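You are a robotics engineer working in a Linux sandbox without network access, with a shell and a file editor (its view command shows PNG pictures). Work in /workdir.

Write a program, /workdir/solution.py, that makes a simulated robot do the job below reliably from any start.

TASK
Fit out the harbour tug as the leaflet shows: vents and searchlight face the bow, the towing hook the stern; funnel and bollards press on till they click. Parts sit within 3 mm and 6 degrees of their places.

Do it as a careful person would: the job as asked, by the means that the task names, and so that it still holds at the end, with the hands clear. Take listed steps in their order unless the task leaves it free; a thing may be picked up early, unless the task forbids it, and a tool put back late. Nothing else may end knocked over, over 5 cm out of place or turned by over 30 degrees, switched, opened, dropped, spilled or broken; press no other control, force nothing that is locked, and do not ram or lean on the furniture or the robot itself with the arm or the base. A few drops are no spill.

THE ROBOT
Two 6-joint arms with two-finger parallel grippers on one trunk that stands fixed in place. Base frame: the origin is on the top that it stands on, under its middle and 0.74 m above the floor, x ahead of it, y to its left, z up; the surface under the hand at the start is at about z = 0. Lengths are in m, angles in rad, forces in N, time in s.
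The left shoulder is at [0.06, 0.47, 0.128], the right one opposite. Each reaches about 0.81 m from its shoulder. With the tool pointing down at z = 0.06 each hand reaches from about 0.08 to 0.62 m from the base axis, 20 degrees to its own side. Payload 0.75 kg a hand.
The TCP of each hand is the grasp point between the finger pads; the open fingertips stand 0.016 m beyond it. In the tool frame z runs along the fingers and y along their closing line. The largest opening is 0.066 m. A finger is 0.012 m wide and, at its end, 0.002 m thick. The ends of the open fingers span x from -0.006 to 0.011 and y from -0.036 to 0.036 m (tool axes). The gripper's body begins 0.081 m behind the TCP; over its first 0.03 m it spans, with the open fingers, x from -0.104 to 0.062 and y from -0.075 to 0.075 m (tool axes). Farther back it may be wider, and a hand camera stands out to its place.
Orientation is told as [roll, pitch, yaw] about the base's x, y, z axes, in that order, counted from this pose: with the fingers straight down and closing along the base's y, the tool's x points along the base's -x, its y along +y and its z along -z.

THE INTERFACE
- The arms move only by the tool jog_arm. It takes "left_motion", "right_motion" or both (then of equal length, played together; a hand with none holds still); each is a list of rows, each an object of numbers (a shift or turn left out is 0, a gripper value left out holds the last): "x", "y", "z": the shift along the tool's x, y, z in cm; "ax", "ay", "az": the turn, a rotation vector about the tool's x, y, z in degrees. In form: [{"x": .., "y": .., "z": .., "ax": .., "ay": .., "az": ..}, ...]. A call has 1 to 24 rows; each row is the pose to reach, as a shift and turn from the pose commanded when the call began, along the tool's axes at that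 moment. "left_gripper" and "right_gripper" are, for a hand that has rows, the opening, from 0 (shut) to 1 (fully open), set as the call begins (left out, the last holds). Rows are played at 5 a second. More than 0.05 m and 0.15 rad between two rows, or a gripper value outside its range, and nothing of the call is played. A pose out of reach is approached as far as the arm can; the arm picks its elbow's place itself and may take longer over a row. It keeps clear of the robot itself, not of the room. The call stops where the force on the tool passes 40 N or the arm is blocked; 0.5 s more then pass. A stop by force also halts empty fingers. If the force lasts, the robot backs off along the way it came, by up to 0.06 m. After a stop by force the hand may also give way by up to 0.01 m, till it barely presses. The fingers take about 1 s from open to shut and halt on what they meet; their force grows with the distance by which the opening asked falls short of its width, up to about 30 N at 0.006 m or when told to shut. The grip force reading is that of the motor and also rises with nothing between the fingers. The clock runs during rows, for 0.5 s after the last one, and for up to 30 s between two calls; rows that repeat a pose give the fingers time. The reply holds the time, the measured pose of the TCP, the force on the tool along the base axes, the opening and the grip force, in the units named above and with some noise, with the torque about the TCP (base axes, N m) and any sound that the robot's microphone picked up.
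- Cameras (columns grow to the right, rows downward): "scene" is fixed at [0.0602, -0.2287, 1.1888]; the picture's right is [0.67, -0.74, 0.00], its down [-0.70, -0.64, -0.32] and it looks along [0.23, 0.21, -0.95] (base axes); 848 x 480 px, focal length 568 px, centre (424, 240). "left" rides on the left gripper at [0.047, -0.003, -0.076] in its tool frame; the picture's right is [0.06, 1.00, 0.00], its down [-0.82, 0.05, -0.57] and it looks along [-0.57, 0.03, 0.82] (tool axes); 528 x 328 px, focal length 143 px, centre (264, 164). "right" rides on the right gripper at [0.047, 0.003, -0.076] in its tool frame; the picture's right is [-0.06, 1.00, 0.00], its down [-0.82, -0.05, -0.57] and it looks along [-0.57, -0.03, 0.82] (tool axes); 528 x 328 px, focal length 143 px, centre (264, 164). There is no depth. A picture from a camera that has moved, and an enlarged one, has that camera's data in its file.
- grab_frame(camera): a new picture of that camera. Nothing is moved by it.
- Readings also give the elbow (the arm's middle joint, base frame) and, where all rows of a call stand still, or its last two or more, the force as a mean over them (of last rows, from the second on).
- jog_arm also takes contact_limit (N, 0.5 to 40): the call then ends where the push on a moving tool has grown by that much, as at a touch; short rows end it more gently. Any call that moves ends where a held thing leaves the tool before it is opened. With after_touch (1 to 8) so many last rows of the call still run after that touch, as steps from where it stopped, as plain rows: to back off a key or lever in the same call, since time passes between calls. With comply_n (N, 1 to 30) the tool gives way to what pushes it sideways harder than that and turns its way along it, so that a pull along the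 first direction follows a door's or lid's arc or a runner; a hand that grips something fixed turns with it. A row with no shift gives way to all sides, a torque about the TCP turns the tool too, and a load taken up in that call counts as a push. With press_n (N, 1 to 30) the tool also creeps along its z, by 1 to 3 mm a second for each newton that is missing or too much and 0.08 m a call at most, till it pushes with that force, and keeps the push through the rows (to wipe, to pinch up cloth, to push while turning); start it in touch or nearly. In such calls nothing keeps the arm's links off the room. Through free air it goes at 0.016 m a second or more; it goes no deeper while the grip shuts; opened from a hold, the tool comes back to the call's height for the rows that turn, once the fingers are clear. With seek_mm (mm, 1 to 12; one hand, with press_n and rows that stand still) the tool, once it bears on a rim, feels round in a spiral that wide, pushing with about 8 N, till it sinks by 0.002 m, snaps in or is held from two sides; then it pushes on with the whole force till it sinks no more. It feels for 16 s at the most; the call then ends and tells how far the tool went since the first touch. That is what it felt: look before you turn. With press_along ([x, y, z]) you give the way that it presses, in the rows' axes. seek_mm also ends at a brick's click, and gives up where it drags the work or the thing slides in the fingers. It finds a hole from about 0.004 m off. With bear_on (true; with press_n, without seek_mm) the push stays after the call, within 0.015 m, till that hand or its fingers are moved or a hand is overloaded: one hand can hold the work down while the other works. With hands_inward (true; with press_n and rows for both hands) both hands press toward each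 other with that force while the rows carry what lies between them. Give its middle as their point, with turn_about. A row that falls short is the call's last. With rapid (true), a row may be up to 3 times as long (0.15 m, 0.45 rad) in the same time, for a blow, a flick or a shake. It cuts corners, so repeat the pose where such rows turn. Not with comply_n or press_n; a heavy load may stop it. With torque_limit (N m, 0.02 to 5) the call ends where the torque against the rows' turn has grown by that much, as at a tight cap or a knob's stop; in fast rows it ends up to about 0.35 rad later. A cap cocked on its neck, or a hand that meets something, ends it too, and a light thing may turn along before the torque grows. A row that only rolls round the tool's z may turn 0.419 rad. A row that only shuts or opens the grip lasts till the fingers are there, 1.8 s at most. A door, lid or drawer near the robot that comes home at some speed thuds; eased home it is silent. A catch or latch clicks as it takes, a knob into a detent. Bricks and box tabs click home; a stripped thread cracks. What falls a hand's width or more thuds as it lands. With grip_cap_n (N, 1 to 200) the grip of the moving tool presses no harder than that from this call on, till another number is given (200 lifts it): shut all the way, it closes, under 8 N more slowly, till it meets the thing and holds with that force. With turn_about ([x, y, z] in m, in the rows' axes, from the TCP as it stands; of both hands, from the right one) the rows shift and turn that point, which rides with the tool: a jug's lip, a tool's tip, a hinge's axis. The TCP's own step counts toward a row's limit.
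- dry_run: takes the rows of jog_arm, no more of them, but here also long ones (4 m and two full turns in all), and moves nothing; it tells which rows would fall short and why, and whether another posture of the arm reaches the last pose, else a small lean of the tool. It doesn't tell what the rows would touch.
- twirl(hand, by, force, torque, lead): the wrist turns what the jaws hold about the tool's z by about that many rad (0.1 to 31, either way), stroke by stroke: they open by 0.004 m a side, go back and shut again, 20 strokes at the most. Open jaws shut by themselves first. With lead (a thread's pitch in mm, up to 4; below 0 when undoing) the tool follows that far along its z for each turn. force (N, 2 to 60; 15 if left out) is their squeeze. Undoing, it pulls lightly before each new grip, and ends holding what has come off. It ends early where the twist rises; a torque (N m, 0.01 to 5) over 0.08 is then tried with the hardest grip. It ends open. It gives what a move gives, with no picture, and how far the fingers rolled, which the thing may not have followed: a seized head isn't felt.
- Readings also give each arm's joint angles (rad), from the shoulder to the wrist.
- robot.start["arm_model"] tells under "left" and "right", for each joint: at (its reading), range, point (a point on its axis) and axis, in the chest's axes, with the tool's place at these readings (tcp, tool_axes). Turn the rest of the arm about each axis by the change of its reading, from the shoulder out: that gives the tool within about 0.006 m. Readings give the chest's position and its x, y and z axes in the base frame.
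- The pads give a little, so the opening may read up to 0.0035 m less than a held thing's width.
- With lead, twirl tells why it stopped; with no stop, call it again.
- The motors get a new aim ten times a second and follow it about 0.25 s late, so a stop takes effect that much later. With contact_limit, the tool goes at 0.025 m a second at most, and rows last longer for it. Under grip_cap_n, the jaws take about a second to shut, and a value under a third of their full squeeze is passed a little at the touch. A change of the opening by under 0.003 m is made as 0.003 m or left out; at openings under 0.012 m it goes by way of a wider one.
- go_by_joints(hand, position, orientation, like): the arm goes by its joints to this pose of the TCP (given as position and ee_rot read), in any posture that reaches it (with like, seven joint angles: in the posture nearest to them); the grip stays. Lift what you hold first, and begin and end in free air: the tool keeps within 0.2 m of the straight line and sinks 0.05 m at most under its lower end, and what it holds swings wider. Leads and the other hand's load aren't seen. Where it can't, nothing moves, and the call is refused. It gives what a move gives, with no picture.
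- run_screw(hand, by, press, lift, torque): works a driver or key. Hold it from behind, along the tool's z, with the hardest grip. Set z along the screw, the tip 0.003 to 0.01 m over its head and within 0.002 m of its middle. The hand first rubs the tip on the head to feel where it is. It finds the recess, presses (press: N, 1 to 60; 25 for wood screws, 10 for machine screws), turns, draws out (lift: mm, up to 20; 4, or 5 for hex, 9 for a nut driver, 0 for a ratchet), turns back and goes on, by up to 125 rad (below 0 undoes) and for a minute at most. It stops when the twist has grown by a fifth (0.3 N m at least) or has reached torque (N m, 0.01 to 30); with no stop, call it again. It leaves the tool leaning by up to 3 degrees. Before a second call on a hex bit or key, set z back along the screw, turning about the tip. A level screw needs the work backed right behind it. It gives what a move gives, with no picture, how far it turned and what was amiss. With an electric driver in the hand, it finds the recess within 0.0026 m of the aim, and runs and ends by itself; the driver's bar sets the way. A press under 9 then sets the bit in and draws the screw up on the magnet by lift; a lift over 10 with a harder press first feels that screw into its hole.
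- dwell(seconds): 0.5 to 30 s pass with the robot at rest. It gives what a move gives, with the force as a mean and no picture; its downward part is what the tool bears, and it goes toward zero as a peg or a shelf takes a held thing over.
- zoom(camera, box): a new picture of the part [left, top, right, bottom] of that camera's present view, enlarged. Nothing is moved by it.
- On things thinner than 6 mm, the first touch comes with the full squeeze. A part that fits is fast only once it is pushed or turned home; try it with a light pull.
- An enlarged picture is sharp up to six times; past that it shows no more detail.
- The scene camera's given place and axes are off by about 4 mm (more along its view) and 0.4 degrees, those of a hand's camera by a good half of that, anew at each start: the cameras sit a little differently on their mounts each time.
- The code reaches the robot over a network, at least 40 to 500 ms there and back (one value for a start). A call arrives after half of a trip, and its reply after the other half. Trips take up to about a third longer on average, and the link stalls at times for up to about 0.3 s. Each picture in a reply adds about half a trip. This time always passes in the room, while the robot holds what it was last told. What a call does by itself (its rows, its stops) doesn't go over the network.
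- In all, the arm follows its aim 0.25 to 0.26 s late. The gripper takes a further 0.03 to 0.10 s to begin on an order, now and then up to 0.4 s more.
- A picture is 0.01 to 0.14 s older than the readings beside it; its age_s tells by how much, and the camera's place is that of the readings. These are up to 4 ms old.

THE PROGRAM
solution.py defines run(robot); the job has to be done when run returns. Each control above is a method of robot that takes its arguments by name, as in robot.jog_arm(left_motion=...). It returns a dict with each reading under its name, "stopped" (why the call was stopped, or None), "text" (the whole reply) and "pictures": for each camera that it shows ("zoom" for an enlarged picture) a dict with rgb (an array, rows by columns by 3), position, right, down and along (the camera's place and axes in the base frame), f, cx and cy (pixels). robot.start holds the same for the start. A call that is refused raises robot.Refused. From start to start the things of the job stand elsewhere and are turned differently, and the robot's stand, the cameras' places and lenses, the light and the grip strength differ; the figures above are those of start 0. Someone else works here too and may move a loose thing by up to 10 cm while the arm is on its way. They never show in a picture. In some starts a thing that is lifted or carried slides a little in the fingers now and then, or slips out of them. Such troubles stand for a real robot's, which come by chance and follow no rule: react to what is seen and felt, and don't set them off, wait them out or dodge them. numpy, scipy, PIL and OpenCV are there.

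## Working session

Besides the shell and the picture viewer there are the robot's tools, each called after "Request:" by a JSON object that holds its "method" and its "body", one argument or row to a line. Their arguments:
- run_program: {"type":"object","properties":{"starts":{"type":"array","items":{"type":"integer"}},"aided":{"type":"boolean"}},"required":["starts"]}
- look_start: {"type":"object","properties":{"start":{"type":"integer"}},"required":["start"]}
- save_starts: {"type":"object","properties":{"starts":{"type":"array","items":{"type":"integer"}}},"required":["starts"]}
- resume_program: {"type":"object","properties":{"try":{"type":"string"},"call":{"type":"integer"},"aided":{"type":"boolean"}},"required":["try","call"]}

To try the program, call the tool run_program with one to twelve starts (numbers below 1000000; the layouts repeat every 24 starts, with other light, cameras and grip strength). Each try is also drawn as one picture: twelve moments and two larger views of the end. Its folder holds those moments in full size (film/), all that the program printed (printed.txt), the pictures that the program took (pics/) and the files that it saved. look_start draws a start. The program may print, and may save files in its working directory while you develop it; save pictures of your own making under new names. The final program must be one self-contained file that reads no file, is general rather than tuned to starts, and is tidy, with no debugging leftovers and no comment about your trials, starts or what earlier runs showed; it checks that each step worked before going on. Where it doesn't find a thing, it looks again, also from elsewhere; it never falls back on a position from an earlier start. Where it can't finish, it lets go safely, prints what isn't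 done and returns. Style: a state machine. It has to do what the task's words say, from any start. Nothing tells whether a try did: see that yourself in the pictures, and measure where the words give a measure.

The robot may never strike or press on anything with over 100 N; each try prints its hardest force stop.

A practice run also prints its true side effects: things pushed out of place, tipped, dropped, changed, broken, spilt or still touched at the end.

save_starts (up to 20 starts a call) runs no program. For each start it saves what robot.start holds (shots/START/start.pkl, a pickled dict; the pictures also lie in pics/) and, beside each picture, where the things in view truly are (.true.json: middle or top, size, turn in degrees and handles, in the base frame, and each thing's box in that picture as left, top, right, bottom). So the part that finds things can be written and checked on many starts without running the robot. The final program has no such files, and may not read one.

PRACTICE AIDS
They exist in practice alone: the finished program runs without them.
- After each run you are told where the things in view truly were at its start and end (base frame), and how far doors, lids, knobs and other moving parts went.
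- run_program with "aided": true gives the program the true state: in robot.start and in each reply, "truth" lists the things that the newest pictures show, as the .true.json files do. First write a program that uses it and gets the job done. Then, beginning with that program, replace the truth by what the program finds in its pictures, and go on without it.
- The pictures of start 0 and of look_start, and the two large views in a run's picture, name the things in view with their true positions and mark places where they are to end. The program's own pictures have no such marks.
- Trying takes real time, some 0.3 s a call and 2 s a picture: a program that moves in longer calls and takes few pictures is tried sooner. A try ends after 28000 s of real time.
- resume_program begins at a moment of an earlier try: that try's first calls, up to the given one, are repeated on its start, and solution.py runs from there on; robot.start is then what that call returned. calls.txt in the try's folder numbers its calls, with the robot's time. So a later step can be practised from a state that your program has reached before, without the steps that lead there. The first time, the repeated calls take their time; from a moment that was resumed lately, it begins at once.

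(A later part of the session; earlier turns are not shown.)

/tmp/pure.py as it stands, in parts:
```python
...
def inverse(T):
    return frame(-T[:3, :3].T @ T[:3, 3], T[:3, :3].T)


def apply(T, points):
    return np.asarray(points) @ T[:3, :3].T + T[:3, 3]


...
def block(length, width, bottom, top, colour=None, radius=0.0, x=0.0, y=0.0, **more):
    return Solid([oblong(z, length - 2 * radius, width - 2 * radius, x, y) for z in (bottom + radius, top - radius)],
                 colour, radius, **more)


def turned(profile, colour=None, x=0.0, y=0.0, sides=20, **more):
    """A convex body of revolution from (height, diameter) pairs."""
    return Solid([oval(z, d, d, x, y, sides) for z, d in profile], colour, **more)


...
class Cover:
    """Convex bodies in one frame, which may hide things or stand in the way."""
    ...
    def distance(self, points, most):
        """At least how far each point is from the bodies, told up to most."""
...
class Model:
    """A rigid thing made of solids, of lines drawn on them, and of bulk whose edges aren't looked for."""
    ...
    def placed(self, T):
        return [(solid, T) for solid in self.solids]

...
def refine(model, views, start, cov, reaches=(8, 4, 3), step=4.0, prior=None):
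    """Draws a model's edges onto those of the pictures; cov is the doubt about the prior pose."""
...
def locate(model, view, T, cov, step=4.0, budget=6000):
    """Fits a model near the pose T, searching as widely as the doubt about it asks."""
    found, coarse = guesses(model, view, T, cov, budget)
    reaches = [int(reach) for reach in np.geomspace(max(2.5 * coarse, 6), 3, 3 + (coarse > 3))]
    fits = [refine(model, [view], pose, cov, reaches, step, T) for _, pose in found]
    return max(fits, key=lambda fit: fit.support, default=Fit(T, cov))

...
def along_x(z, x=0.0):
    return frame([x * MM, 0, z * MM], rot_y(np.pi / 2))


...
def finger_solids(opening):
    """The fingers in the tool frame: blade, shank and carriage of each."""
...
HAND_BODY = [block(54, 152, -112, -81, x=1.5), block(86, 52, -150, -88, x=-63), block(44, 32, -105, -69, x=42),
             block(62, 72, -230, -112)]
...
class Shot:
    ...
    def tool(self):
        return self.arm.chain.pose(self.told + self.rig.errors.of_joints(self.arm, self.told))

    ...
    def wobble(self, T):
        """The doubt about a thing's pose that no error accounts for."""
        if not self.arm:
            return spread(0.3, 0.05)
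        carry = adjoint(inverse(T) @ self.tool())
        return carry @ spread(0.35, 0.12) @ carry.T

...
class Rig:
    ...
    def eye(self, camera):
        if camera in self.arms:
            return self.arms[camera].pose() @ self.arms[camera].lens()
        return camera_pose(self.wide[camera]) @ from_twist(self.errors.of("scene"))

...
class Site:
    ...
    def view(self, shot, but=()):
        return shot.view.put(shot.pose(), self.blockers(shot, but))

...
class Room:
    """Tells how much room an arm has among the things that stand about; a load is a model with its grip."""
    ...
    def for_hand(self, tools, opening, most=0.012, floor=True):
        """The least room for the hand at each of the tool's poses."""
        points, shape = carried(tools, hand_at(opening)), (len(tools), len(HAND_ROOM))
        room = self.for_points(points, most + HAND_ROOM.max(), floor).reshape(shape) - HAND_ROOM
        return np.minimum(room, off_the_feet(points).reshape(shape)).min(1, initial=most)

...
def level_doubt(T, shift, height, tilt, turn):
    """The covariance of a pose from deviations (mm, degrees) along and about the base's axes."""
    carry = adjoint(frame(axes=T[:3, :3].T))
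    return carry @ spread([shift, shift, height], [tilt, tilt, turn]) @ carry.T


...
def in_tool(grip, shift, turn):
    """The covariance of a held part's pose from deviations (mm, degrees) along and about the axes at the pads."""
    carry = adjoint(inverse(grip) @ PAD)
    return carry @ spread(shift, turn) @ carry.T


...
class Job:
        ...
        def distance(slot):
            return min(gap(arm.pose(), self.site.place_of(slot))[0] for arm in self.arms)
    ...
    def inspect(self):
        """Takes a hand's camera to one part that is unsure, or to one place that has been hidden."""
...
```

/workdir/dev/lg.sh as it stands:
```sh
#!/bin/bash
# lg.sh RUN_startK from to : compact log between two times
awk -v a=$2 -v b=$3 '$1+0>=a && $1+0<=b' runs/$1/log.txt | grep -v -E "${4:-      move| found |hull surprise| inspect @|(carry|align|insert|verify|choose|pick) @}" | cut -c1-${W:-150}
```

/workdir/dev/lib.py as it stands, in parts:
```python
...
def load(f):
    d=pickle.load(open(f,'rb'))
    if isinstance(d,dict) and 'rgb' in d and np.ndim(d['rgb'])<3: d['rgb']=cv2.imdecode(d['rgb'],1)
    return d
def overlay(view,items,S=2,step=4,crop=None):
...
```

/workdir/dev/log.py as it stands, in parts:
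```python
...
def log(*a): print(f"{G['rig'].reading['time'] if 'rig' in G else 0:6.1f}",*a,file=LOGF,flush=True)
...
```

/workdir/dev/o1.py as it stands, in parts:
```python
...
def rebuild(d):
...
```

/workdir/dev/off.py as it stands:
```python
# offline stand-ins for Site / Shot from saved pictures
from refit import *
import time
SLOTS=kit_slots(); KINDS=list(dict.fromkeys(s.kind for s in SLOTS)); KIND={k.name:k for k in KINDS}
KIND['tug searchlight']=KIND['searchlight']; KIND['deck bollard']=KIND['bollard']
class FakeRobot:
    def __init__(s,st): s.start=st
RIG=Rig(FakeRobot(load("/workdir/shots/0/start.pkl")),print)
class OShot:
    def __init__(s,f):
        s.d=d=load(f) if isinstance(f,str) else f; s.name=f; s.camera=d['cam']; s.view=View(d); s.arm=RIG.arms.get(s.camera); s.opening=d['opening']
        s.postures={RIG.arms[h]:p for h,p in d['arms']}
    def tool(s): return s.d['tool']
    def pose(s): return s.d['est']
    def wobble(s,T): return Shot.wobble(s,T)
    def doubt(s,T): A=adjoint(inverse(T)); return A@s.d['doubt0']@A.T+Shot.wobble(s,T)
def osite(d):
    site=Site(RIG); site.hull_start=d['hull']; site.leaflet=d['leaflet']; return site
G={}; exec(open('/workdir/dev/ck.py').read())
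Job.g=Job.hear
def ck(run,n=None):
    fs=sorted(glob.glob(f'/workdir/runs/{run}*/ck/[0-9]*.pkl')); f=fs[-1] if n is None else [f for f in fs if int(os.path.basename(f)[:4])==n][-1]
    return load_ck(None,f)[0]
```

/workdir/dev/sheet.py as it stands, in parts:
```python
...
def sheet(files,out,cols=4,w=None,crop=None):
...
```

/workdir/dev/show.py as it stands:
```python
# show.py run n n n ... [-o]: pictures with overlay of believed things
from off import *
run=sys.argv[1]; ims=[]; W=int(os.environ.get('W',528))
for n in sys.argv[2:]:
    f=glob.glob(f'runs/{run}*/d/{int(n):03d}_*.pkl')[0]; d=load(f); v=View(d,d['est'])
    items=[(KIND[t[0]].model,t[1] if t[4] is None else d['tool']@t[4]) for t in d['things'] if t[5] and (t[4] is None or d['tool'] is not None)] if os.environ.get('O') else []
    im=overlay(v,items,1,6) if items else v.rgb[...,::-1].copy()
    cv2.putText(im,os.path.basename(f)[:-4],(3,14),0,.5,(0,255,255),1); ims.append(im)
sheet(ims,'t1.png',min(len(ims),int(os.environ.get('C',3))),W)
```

```bash
cd /workdir && W=130 dev/lg.sh 028_start49 1296.2 1480 "      move| found |hull surprise| inspect @|(carry|align|insert|verify|choose|pick|plan_move|search_deck) @|ground" | head -44; grep "found searchl" runs/028_start49/log.txt | head -8
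```

```text
1299.7    bear 1.0 left 1.2 at [ 0.5 -0.8  0.2 -0.1 -0.2  0. ]
1304.0 approach @822 searchlight right w15 [15d o14 c0.3 sk0|15d o14 c0.3] seat [210. -80.  13.]
1310.4    #264 confirm searchlight sup0.79 n129 tint0.68 sh1.00 s73 [-1.   0.6 -0.4  0.1 -0.  -0.8]
1318.8    grasp True searchlight w 13.6 of 15.0
1327.7    #265 grip sup0.72 n246 tint0.23 sh1.00 s37 [ 0.2 -0.1 -2.7 -0.5  0.5  0.1] w 13.6
1334.2    bear 2.5 left 6.3 at [-0.1 -0.7  8.7  0.6 -0.4 -0.1]
1335.2    TRY searchlight False 1 [-0.6 -1.1 11.7  0.5 -0.3 -0.1] rise 11.8 lean 15
1335.2    #268 grip sup0.66 n235 tint0.22 sh1.00 s28 [-0.1  0.   0.   0.3 -0.9  0.4] w 13.6
1340.4    bear 2.5 left 5.5 at [ 0.7  1.9  8.   0.8 -0.5 -0.1]
1341.4    TRY searchlight False 2 [ 0.4  1.6 11.7  0.6 -0.4  0.1] rise 11.8 lean 16
1341.4    #269 grip sup0.68 n202 tint0.25 sh1.00 s28 [ 0.   0.1 -0.2  0.3 -0.9 -0.2] w 13.6
1346.5    bear 2.5 left 5.4 at [-1.3  1.3  7.9  0.7 -0.2  0. ]
1347.5    TRY searchlight False 3 [-1.   1.  10.6  0.5 -0.1  0.1] rise 10.6 lean 16
1347.5    #270 grip sup0.69 n205 tint0.26 sh1.00 s30 [-0.   0.  -0.2  0.4 -1.1 -0.4] w 13.6
1352.4    bear 2.5 left 5.6 at [ 1.3 -1.4  8.1  0.7 -0.7 -0.2]
1353.4    TRY searchlight False 4 [ 0.7 -2.2 12.3  0.5 -0.6  0. ] rise 12.5 lean 18
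1353.4    #271 grip sup0.77 n165 tint0.26 sh1.00 s31 [-1.1 -0.1  0.8 -0.  -4.7 -0. ] w 13.6
1357.1    #272 grip sup0.71 n168 tint0.31 sh1.00 s29 [-0.   0.1  0.1 -0.  -0.1  0. ] w 13.6
1363.3    bear 2.5 left 3.1 at [ 0.7 -0.2  5.6  0.4 -0.3  0.1]
1364.3    TRY searchlight False 5 [ 0.3 -0.8 12.8  0.2 -0.2  0.2] rise 12.9 lean 22
1364.3    #275 grip sup0.75 n167 tint0.33 sh1.00 s33 [-0. -0.  0. -0. -0. -0.] w 13.6
1368.2    bear 2.5 left 2.7 at [-0.6  0.2  5.1  0.4 -0.2 -0.1]
1369.9    bear 11.0 left 2.2 at [-0.5 -1.1  2.3  0.7 -0.3 -0.3]
1369.9    #276 grip sup0.68 n171 tint0.40 sh1.00 s32 [-0.5 -0.2 -0.3 -0.   2.2  0. ] w 13.6
1369.9    TRY searchlight True 6 [-0.7 -1.   2.4  2.9 -0.4 -0.3] rise 2.8 lean 23
1377.6 EVENT    #279 seated False searchlight sup0.17 n176 tint0.13 sh1.00 s-51 [ 0.1  0.3  0.1 -0.1  0.   0.4] v [-314. -104. -30
1377.6 feel @885
1377.6 EVENT feel searchlight
1385.1 EVENT    #282 seated False searchlight sup0.29 n308 tint0.42 sh1.00 s-6 [  1.8   0.7   2.4 -12.3   0.1  -1. ] v [-310.  -98
1389.5 EVENT    #285 seated False searchlight sup0.26 n281 tint0.24 sh1.00 s-38 [ 1.1  2.   4.2  2.3 -0.7  1. ] v [-317. -117. -32
1389.5 mend @895
1389.5 EVENT mend searchlight
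1389.5 look_about @895
1389.5 EVENT look_about searchlight
1394.5 approach @899 searchlight left w13 [68d o9 c12.5 sk28|33d o16 c2.9] stage [413.  34.  91.]
1409.9    #289 confirm searchlight sup0.17 n178 tint0.27 sh1.00 s-30 [-5.1 -2.   0.7  0.1  3.1  1.7]
1409.9 look_about @902
1409.9 EVENT look_about searchlight
1422.5 approach @910 searchlight left w15 [69d o12 c10.7 sk24|38d o14 c1.3] seat [406.  24. 109.]
1440.2    #295 confirm searchlight sup0.25 n180 tint0.40 sh1.00 s-9 [ 7.4 -4.9  2.   6.3  0.4  0.2]
1440.2 look_about @914
1440.2 EVENT look_about searchlight
1440.2 survey @915
  52.6    #17 found searchlight [218. -20.  13.] up1.0 sh1.00 False
  52.6    #24 found searchlight [219. -20.  13.] up1.0 sh1.00 False
  95.9    #40 found searchlight [220. -20.  14.] up1.0 sh1.00 True
1394.5    #288 found searchlight [413.  34.  91.] up-1.0 sh1.00 True
1422.5    #294 found searchlight [406.  24. 109.] up0.0 sh1.00 True
1971.4    #522 found searchlight [415. -69. 113.] up1.0 sh1.00 True
3047.2    #996 found searchlight [408. 100.  91.] up-1.0 sh1.00 True
3715.7    #1271 found searchlight [407.  15.  85.] up0.1 sh1.00 True
```

```bash
cd /workdir && O=1 C=3 W=500 python3 dev/show.py 028_start49 40 246 247 265 275 276 279 282 288
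```

```text
(no output)
```

View /workdir/t1.png

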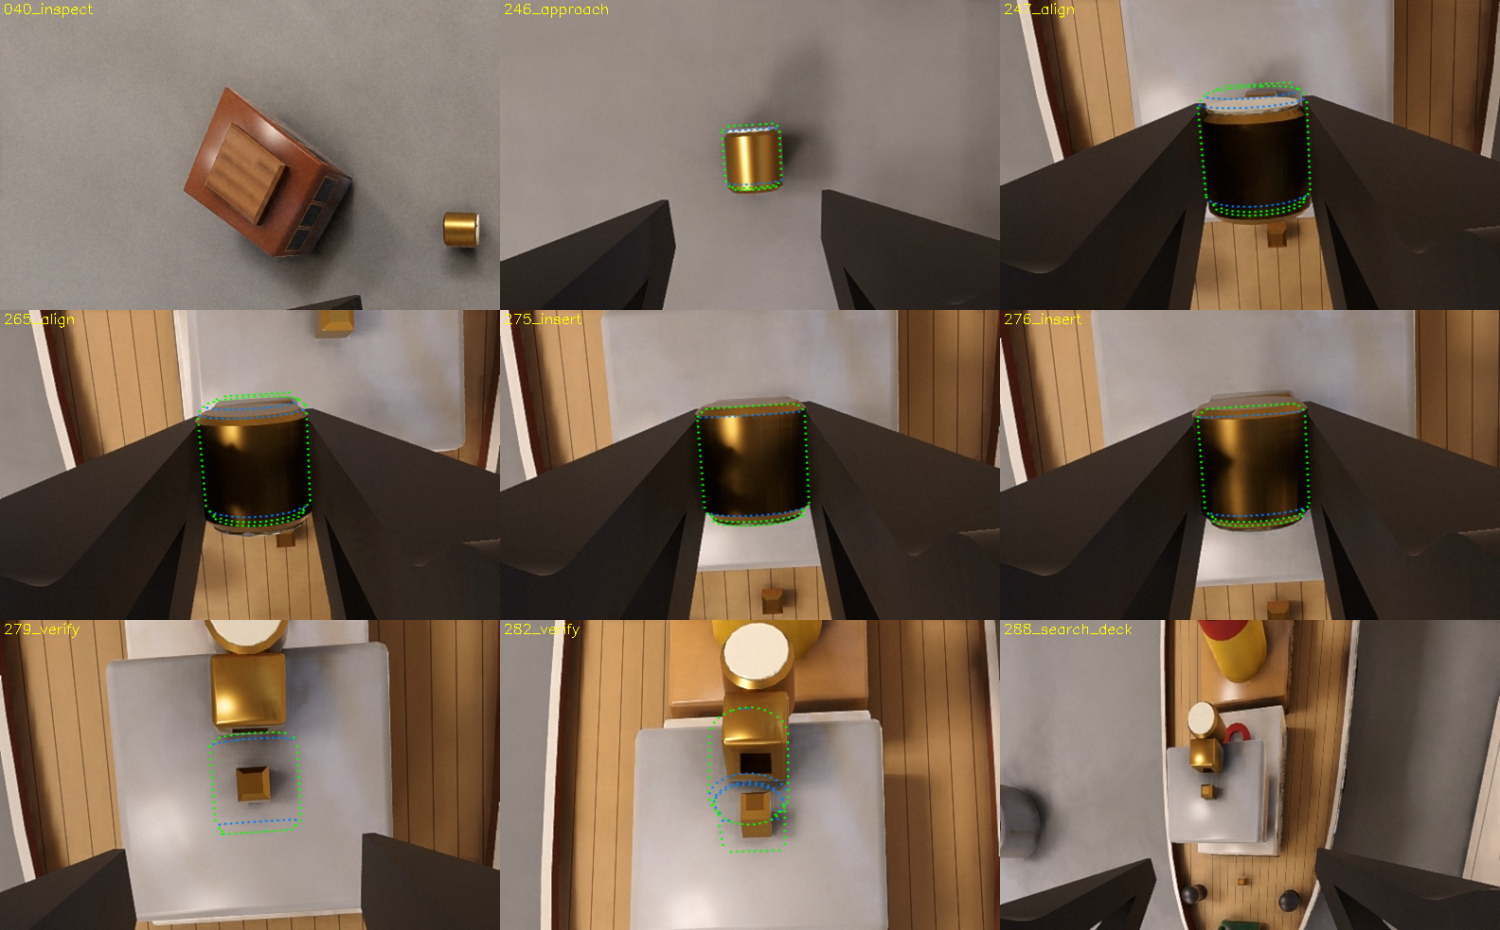

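```bash
cd /workdir && W=130 dev/lg.sh 028_start55 1135 1400 "      move| found |hull surprise| inspect @|(carry|align|insert|verify|choose|pick|plan_move|search_deck) @|FACING| grip | bear " | head -48
```

```text
1137.1    ground [ 0.1 -1.6 -0.3  0.3 -0.2 -0.3]
1137.1    #244 seated True searchlight sup0.70 n250 tint0.84 sh1.00 s86 [-0.  -0.1 -0.3 -0.2 -0.  -0.2] v [-106.  -17. -114.]
1137.1 approach @739 mast right w7 [22d o6 c3.4 sk0|22d o14 c0.5] seat [358.  40.  65.]
1150.0    #245 confirm mast sup0.66 n162 tint0.39 sh1.00 s123 [-0.1  0.6  0.4  0.1  0.2 -3.3]
1155.2 EVENT    grasp False mast w 13.2 of 6.5
1158.5 look_about @747
1158.5 EVENT look_about mast
1158.5 survey @750
1172.9 approach @761 mast left w7 [37d o6 c3.2 sk0|38d o14 c1.3] seat [356.  41.  65.]
1185.2    #258 confirm mast sup0.68 n164 tint0.27 sh0.91 s100 [-0.  -1.9  0.9 -0.2 -0.1 -1.4]
1192.7    grasp True mast w 5.4 of 6.5
1198.3    ground [ 0.3 -0.1 -0.  -0.  -0.1  0. ]
1206.0    TRY mast False 1 [ 0.6 -3.4 11.3 -1.   0.   0.3] rise 11.5 lean 38
1212.9    TRY mast False 2 [-0.3 -3.4 12.2 -1.3  0.2  0.5] rise 12.5 lean 39
1219.3    TRY mast False 3 [ 1.2 -5.  13.3 -0.9  0.2  0.5] rise 13.5 lean 40
1225.1    #266 hull not fitted
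1225.1    ground [0. 0. 0. 0. 0. 0.]
1235.5    TRY mast False 4 [ 0.8 -1.5 13.3  0.7 -0.2 -0. ] rise 13.5 lean 51
1242.8    TRY mast False 5 [ 2.2 -4.8 12.6 -0.9 -0.3  0.6] rise 12.8 lean 53
1249.9    TRY mast False 6 [ -1.  -10.8  14.3  -6.6  -0.7   0.4] rise 15.6 lean 53
1253.9    ground [-0.  -0.5  0.5 -0.1  0.   0. ]
1262.0    TRY mast False 7 [ 0.4 -0.2 12.6 -0.6 -0.3 -0.2] rise 12.8 lean 48
1267.9    TRY mast False 8 [-0.2 -1.9 12.7 -0.7 -0.1  0.4] rise 12.8 lean 48
1272.5    TRY mast False 9 [ 0.3 -1.7 12.3 -0.6  0.   0. ] rise 12.4 lean 48
1277.3    TRY mast False 10 [-0.9 -1.8 13.2 -0.8  0.   0.2] rise 13.3 lean 49
1282.7    TRY mast False 11 [-1.1 -1.9 12.3 -0.7  0.2  0.1] rise 12.5 lean 49
1289.2    TRY mast False 12 [ 0.8 -2.1 13.4 -0.6  0.1  0.4] rise 13.5 lean 49
1297.4 set_down @860
1305.4 approach @865 mast left w7 [22d o14 c0.5 sk0|22d o14 c0.6] seat [ 90. 140.  65.]
1310.1    #284 confirm mast sup0.74 n154 tint0.59 sh1.00 s168 [-0.3 -0.5 -0.  -0.2  0.  -4.6]
1318.8    grasp True mast w 5.4 of 6.5
1329.2    ground [ 0.4 -0.5  0.4 -0.1 -0.1  0. ]
1335.9    TRY mast True 1 [-0.8  0.7 -0.6  0.1  0.5  0.4] rise -0.4 lean 23
1342.2    ground [ 0.5 -0.2  0.1 -0.1 -0.   0. ]
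1342.2    #289 seated True mast sup0.68 n179 tint0.66 sh1.00 s164 [ 0.1  0.  -0.   0.  -0.1 -2.1] v [-80.]
1342.2 review @887
1346.1    ground [ 0.1 -0.   0.1 -0.  -0.   0. ]
1346.1    #291 seated True bollard sup0.77 n162 tint0.34 sh0.97 s42 [ 0.1 -0.1  0.1 -0.1  0.1 -0.1] v []
1346.1 review @890
1348.4    ground [-0.2  0.1 -0.1  0.   0.  -0. ]
1348.4    #293 seated True bollard sup0.79 n162 tint0.39 sh0.95 s46 [ 0.2  0.1 -0.2 -0.  -0.  -0.2] v []
1348.4 review @893
1356.4    ground [ 0.2 -0.3  0.1 -0.1  0.   0.1]
1356.4    #295 seated True bollard sup0.69 n166 tint0.12 sh0.97 s14 [ 0.1  0.1 -0.1  0.  -0.  -0.3] v []
1356.4 review @897
1362.2    ground [ 0.8  0.1  0.4 -0.1 -0.1  0.2]
1362.2    #297 seated True bollard sup0.80 n164 tint0.12 sh0.97 s26 [-0.1  0.2 -0.1  0.   0.2  0.1] v []
1362.2 review @900
```

```bash
cd /workdir && W=130 dev/lg.sh 028_start55 1192 1255 " found | inspect @|(align|insert|verify|choose|pick|plan_move|search_deck) @|      move" | grep -v "TRY" | head -24; O=1 C=3 W=500 python3 dev/show.py 028_start55 245 259 260 266 271 288
```

```text
1192.7    grasp True mast w 5.4 of 6.5
1194.1 carry @770
1198.3    #259 grip sup0.67 n122 tint0.23 sh0.56 s61 [ 0.  -0.1 -0.2  0.2 -0.6 -0.1] w 5.4
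1198.3    #260 hull surprise [ 0.3 -0.  -0.  -0.  -0.1  0. ] rest [ 0.2 -0.  -0.  -0.  -0.1  0. ]
1198.3    ground [ 0.3 -0.1 -0.  -0.  -0.1  0. ]
1204.6    bear 2.5 left 5.0 at [ 1.1 -3.5  7.5 -1.  -0.   0.2]
1206.0    #261 grip sup0.66 n73 tint0.15 sh0.32 s29 [-0.2  0.2  0.1 -0.1  0.9  0.1] w 5.1
1211.4    bear 2.5 left 5.0 at [ 0.5 -4.   7.5 -1.3 -0.1  0.3]
1212.9    #262 grip sup0.71 n74 tint0.19 sh0.32 s38 [-0.3  0.1  0.2 -0.2  1.1  0.2] w 5.1
1217.9    bear 2.5 left 5.3 at [ 1.  -3.6  7.8 -0.8 -0.   0.3]
1219.3    #263 grip sup0.76 n77 tint0.16 sh0.35 s41 [-2.2 -0.  -0.5  0.1  7.5  0.1] w 5.4
1222.2 carry @793
1223.4    #264 grip sup0.77 n85 tint0.19 sh0.42 s49 [ 2.9 -0.1  3.2  0.2  3.8 -0.2] w 5.4
1223.4 carry @795
1225.1    #265 grip sup0.78 n94 tint0.21 sh0.43 s57 [ 0.1 -0.   0.   0.  -0.1  0. ] w 5.4
1225.1    #266 hull not fitted
1225.1    ground [0. 0. 0. 0. 0. 0.]
1231.7    bear 2.5 left 2.6 at [ 0.8 -1.4  5.  -0.3  0.1  0.2]
1233.3    bear 9.0 left 4.7 at [ 1.  -3.2  4.9 -0.9  0.   0.1]
1233.3    #267 grip sup0.72 n49 tint0.16 sh0.20 s23 [-0.2  0.2  0.1 -0.1  1.4  0.2] w 5.4
1235.5    #268 grip sup0.75 n69 tint0.12 sh0.28 s32 [ 0.  -0.1 -0.1 -0.  -0.2  0.1] w 5.4
1238.8    bear 2.5 left 2.3 at [ 1.6 -1.1  4.8 -0.5 -0.2  0.3]
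1240.7    bear 9.0 left 4.4 at [ 1.6 -4.6  4.7 -1.4 -0.2  0.6]
1240.7    #269 grip sup0.64 n41 tint0.26 sh0.14 s17 [ 0.   0.   0.2 -0.1  0.5  0.1] w 5.4
```

View /workdir/t1.png

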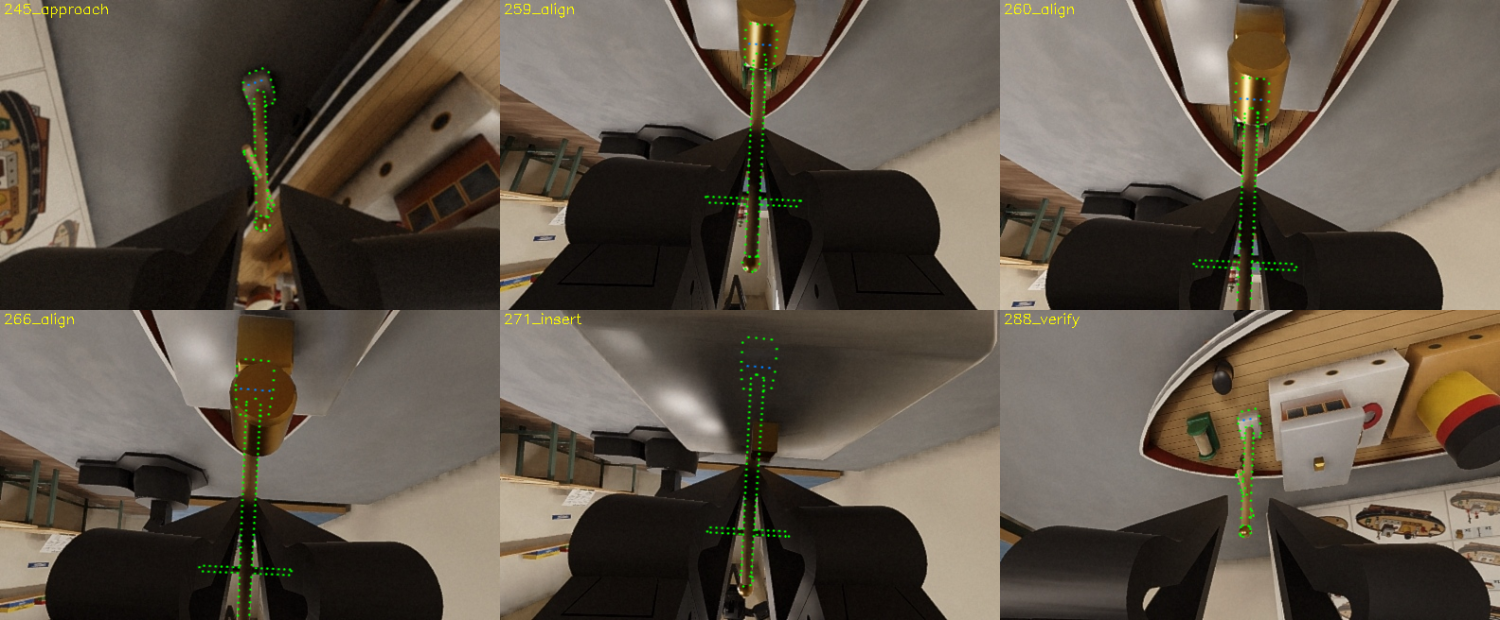

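```bash
cd /workdir && cat > dev/p8.py <<'EOF'
from o1 import *
run='028_start55'
for n in (261,263,266,267,269,270,271):
    d=load(glob.glob(f'runs/{run}/d/{n:03d}_*')[0]); site,t=rebuild(d); T=d['tool']
    lamp=site.slots[-2].thing; pts=apply(inverse(T)@lamp.pose,lamp.model.points)
    r=Room(lamp.model.placed(lamp.pose)).for_hand(T[None],d['opening'])[0]
    c=[Cover([(s,np.eye(4))]).distance(pts,.05).min()*1e3 for s in HAND_BODY+finger_solids(d['opening'])[:3]]
    print(n,f'room {r*1e3:.1f}',np.round(c),'lamp in tool',(pts.mean(0)*1e3).round(),'lens',(apply(inverse(T),d['est'][:3,3])*1e3).round())
EOF
python3 dev/p8.py; W=140 dev/lg.sh 028_start55 1228 1252 " found | inspect @| grip |(align|insert|verify|choose|pick|plan_move|search_deck) @" | head -24;  W=130 dev/lg.sh 028_start55 1398 3200 "      move|hull surprise| inspect @|(carry|align|insert|verify|choose|pick|plan_move|search_deck|look_about|mend|survey) @|FACING| grip | bear |ground" | head -24
```

```text
261 room 7.4 [41. 50. 29. 50. 14.  9. 10.] lamp in tool [ 43.  -1. -26.] lens [ 47.  -2. -77.]
263 room 8.2 [41. 50. 29. 50. 14.  9.  9.] lamp in tool [ 44.  -1. -26.] lens [ 47.  -2. -77.]
266 room 12.0 [50. 50. 41. 50. 19. 18. 18.] lamp in tool [ 49.   1. -15.] lens [ 47.  -2. -77.]
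267 room -2.7 [33. 42. 21. 50.  9.  1.  2.] lamp in tool [ 28.  -1. -34.] lens [ 47.  -2. -77.]
269 room -3.2 [32. 40. 20. 50. 10.  0.  1.] lamp in tool [ 27.  -1. -36.] lens [ 47.  -2. -77.]
270 room 0.8 [36. 46. 24. 50.  9.  2.  4.] lamp in tool [ 34.  -1. -31.] lens [ 47.  -2. -77.]
271 room -3.5 [32. 39. 20. 50. 10. -2. -1.] lamp in tool [ 26.   2. -36.] lens [ 47.  -2. -77.]
1228.0       move [ 0.4 -1.2 -0.4 -0.1 -0.1 -0.1]  
1229.2       move [-0.1  1.8 -1.5  0.6  0.1  0.2]  
1230.2       move [ 0.4 -0.4  1.2 -0.4 -0.3  0. ]  
1231.7       move [ 0.9 -1.   2.6 -0.3  0.1  0.2] push 2 [2.5, -3.0, 11.6]
1231.7    bear 2.5 left 2.6 at [ 0.8 -1.4  5.  -0.3  0.1  0.2]
1233.3       move [ 0.1 -0.9  4.7 -0.6 -0.1 -0.1] push 9 [1.4, 0.3, 22.1]
1233.3    bear 9.0 left 4.7 at [ 1.  -3.2  4.9 -0.9  0.   0.1]
1235.5       move [-0.7 -0.2  1.2  0.2 -0.1 -0.1]  
1235.5    TRY mast False 4 [ 0.8 -1.5 13.3  0.7 -0.2 -0. ] rise 13.5 lean 51
1237.2       move [-0.4  0.2 -0.1 -0.  -0.3 -0.1]  
1238.8       move [ 1.3 -0.6  2.3 -0.5 -0.2  0.3] push 2 [1.7, -0.8, 12.2]
1238.8    bear 2.5 left 2.3 at [ 1.6 -1.1  4.8 -0.5 -0.2  0.3]
1240.7       move [-0.  -2.2  4.4 -0.9  0.   0.3] push 9 [-2.3, 5.0, 18.8]
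1240.7    bear 9.0 left 4.4 at [ 1.6 -4.6  4.7 -1.4 -0.2  0.6]
1242.8       move [ 0.3 -0.8  0.3 -0.  -0.   0. ]  
1242.8    TRY mast False 5 [ 2.2 -4.8 12.6 -0.9 -0.3  0.6] rise 12.8 lean 53
1244.4       move [-0.5 -0.5  1.1 -0.3 -0.  -0.1]  
1246.0       move [-0.6 -1.3  2.1 -0.4  0.1  0.2] push 2 [1.8, -1.1, 10.6]
1246.0    bear 2.5 left 2.1 at [-0.9 -1.7  4.6 -0.4  0.1  0.2]
1247.7       move [-0.4 -1.7  4.2 -0.7 -0.2 -0. ] push 9 [1.3, 0.6, 23.1]
1247.7    bear 9.0 left 4.2 at [-1.  -4.3  4.4 -1.1 -0.1  0.2]
1249.9       move [-0.9  0.   1.  -0.   0.1  0.1]  
1249.9    TRY mast False 6 [ -1.  -10.8  14.3  -6.6  -0.7   0.4] rise 15.6 lean 53
1251.7       move [-0.2 -0.2 -0.2 -0.   0.1 -0.1]  
1403.2    #327 found searchlight [287.  22. 119.] up1.0 sh1.00 True
1403.2 approach @939 searchlight left w16 [16d o17 c6.3 side sk21|15d o14 c0.3] seat [287.  22. 119.]
1410.4    #328 confirm searchlight sup0.59 n72 tint0.66 sh0.51 s28 [ 3.8 -0.7  0.4  1.5  1.7 -2.3]
1410.4    #328 confirm searchlight sup0.56 n79 tint0.65 sh0.49 s28 [-0.   0.3  0.   2.   1.6 -0.2]
1410.4 approach @941 searchlight left w15 [20d o16 c4.2 side sk14|23d o14 c0.5] stage [291.  21. 120.]
1414.2    #329 confirm searchlight sup0.60 n76 tint0.67 sh0.63 s31 [ 0.4  0.5  2.  -1.3  2.1 -1.3]
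1425.7 EVENT    grasp False searchlight w 0.0 of 15.0
1429.9 EVENT look_about searchlight
1927.5    #555 found searchlight [305.  22. 118.] up-1.0 sh1.00 True
1927.5 approach @1286 searchlight left w16 [56d o19 c8.8 side sk24|48d o14 c7.9] stage [305.  22. 118.]
1943.3    #556 confirm searchlight sup0.35 n185 tint0.49 sh1.00 s15 [ 2.8  0.1 -0.8  3.4  8.1  1.3]
1943.3 EVENT look_about searchlight
1948.8    #561 found searchlight [305.  21. 118.] up-1.0 sh1.00 True
1948.8 approach @1294 searchlight left w16 [63d o14 c9.8 side sk24|40d o14 c3.0] stage [305.  21. 118.]
1968.8    #562 confirm searchlight sup0.29 n187 tint0.31 sh0.98 s-8 [-0.6 -3.  -1.3 -1.   6.  -2.6]
1968.8 EVENT look_about searchlight
1974.4    #565 found searchlight [304.  21. 118.] up-1.0 sh1.00 True
1974.4 approach @1301 searchlight left w13 [55d o17 c8.1 side sk21|48d o16 c4.1] stage [304.  21. 118.]
1992.3    #566 confirm searchlight sup0.46 n142 tint0.52 sh1.00 s26 [ 2.5  5.9 -2.7 -8.5  4.6 -3.9]
1992.3 EVENT look_about searchlight
2481.8    #793 found searchlight [297.  23. 112.] up0.1 sh1.00 True
2481.8 approach @1647 searchlight left w13 [9d o25 c6.0 side sk28|3d o16 c0.6] stage [297.  23. 112.]
2500.8    #794 confirm searchlight sup0.73 n71 tint0.82 sh0.22 s45 [-0.  -1.   0.1 -4.   0.3 -0.5]
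2509.8    grasp True searchlight w 12.3 of 13.0
```

```bash
cd /workdir
W=130 dev/lg.sh 028_start55 2509 2580 "hull surprise| inspect @|(align|insert|verify|choose|pick|plan_move|search_deck|look_about|mend|survey) @|FACING| bear |ground" | head -14; O=1 C=4 W=400 python3 dev/show.py 028_start55 327 329 794 795
```

```text
2509.8    grasp True searchlight w 12.3 of 13.0
2510.9       move [ 0.6  2.8  0.2  0.5  0.2 -0. ]  
2512.1       move [ 0.6  1.2 -2.  -0.  -0.1  0.3]  
2512.1 carry @1657
2515.6    #795 grip sup0.82 n266 tint0.58 sh0.99 s93 [ 1.1  0.6 -1.   0.4  8.6  1.4] w 12.3
2515.6 carry @1659
2517.3    #796 grip sup0.82 n258 tint0.61 sh0.99 s97 [-0.   0.  -0.1 -0.2 -0.4 -0.1] w 12.3
2517.3 set_down @1662
2519.6       move [-1.7  0.3  0.8  0.   0.   0.2]  
2520.8       move [ 0.3  0.3  1.7  0.1 -0.1 -0.2] push 1 [0.0, 0.1, 11.8]
2521.8       move [ 0.5  0.4  0.1  0.1 -0.1 -0.1] push 0 [0.4, 7.7, 1.8]
2525.3       move [-0.   0.1  0.1 -0.1 -0.  -0. ]  
2525.3 approach @1667 searchlight left w16 [50d o14 c3.7 sk0|37d o14 c1.2] seat [ 90. 120.   7.]
2528.6    #798 confirm searchlight sup0.80 n164 tint0.73 sh1.00 s99 [ 1.3  0.2  1.3  0.   0.4 -0.9]
```

View /workdir/t1.png

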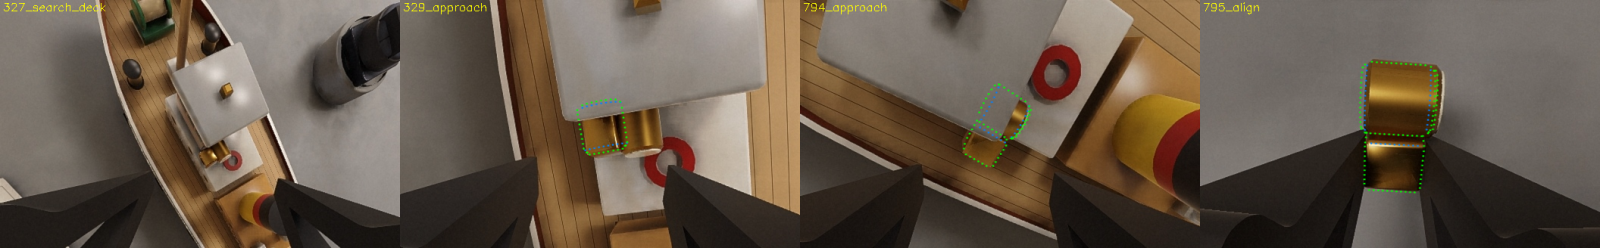

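```bash
cd /workdir && cat > dev/p9.py <<'EOF'
from o1 import *
import re
def lamp(foot=13,height=12,fr=.6,diameter=15,back=7.5,front=7.5,ch=1,axle=19.5,lens=13,out=.5):
    ends=[(-back,diameter-2*ch),(ch-back,diameter),(front-ch,diameter),(front,diameter-2*ch)]
    return Model([block(foot,foot,0,height,"brass",fr),turned(ends,"brass",place=along_x(axle),crease=0.3),turned([(front-1,lens),(front+out,lens)],"white",place=along_x(axle))])
def gather(run):
    out=[]
    for l in open(run+'/log.txt'):
        m=re.search(r'#(\d+) seated \w+ searchlight sup0.[6789]',l)
        if m: out.append(glob.glob(f'{run}/d/{int(m[1]):03d}_*')[0])
    return out[-1:]
def obs(f):
    d=load(f); site,t=rebuild(d); sh=OShot(d); v=site.view(sh,[t]); T=d['seat'] if t.slot else sh.tool()@t.grip if t.holder else t.pose
    cov=level_doubt(T,1.5,1.,1,2)+sh.wobble(T) if not t.holder else in_tool(t.grip,(2,.6,2),(2,6,2)); return v,locate(t.model,v,T,cov,3,2500).pose,cov
if __name__=='__main__':
    fs=[glob.glob(f'runs/028_start55/d/{n}_*')[0] for n in (796,)]+sum((gather(r) for r in sorted(glob.glob('runs/02[78]_*')) if r[-2:] not in ('49','55')),[])
    O=[obs(f) for f in fs]; print(len(O))
    p={k:float(v.default) for k,v in inspect.signature(lamp).parameters.items()}
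    def fits(p): m=lamp(**p); return [refine(m,[v],T,c,(4,3),2.) for v,T,c in O]
    def score(p): return np.mean([f.support for f in fits(p)])
    best=score(p); print(best)
    for st in (.5,.3,.15,.08):
        for k in p:
            for s in (1,-1):
                while True:
                    q={**p,k:p[k]+s*st}
                    if q[k]<.05: break
                    v=score(q)
                    if v>best+.001: best,p=v,q
                    else: break
        O=[(v,f.pose,c) for (v,T,c),f in zip(O,fits(p))]; best=score(p); print(round(best,3),{k:round(v,2) for k,v in p.items()},flush=True)
    m=lamp(**p); sheet([overlay(v,[(m,T)],2,7,(420,460)) for v,T,c in O[:4]],'t1.png',4,400)
EOF
time python3 dev/p9.py
```

```text
22
0.7048899957457864
0.721 {'foot': 13.0, 'height': 12.5, 'fr': 1.6, 'diameter': 15.0, 'back': 7.5, 'front': 7.5, 'ch': 1.0, 'axle': 19.5, 'lens': 13.5, 'out': 0.5}
0.722 {'foot': 13.3, 'height': 12.5, 'fr': 1.6, 'diameter': 15.0, 'back': 7.5, 'front': 7.5, 'ch': 1.0, 'axle': 19.5, 'lens': 13.5, 'out': 0.5}
0.725 {'foot': 13.3, 'height': 12.5, 'fr': 1.75, 'diameter': 15.0, 'back': 7.5, 'front': 7.5, 'ch': 1.0, 'axle': 19.5, 'lens': 13.35, 'out': 0.5}
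0.728 {'foot': 13.38, 'height': 12.5, 'fr': 1.83, 'diameter': 15.0, 'back': 7.5, 'front': 7.5, 'ch': 1.0, 'axle': 19.5, 'lens': 13.35, 'out': 0.5}
real	0m16.957s
user	0m15.392s
sys	0m0.243s
```

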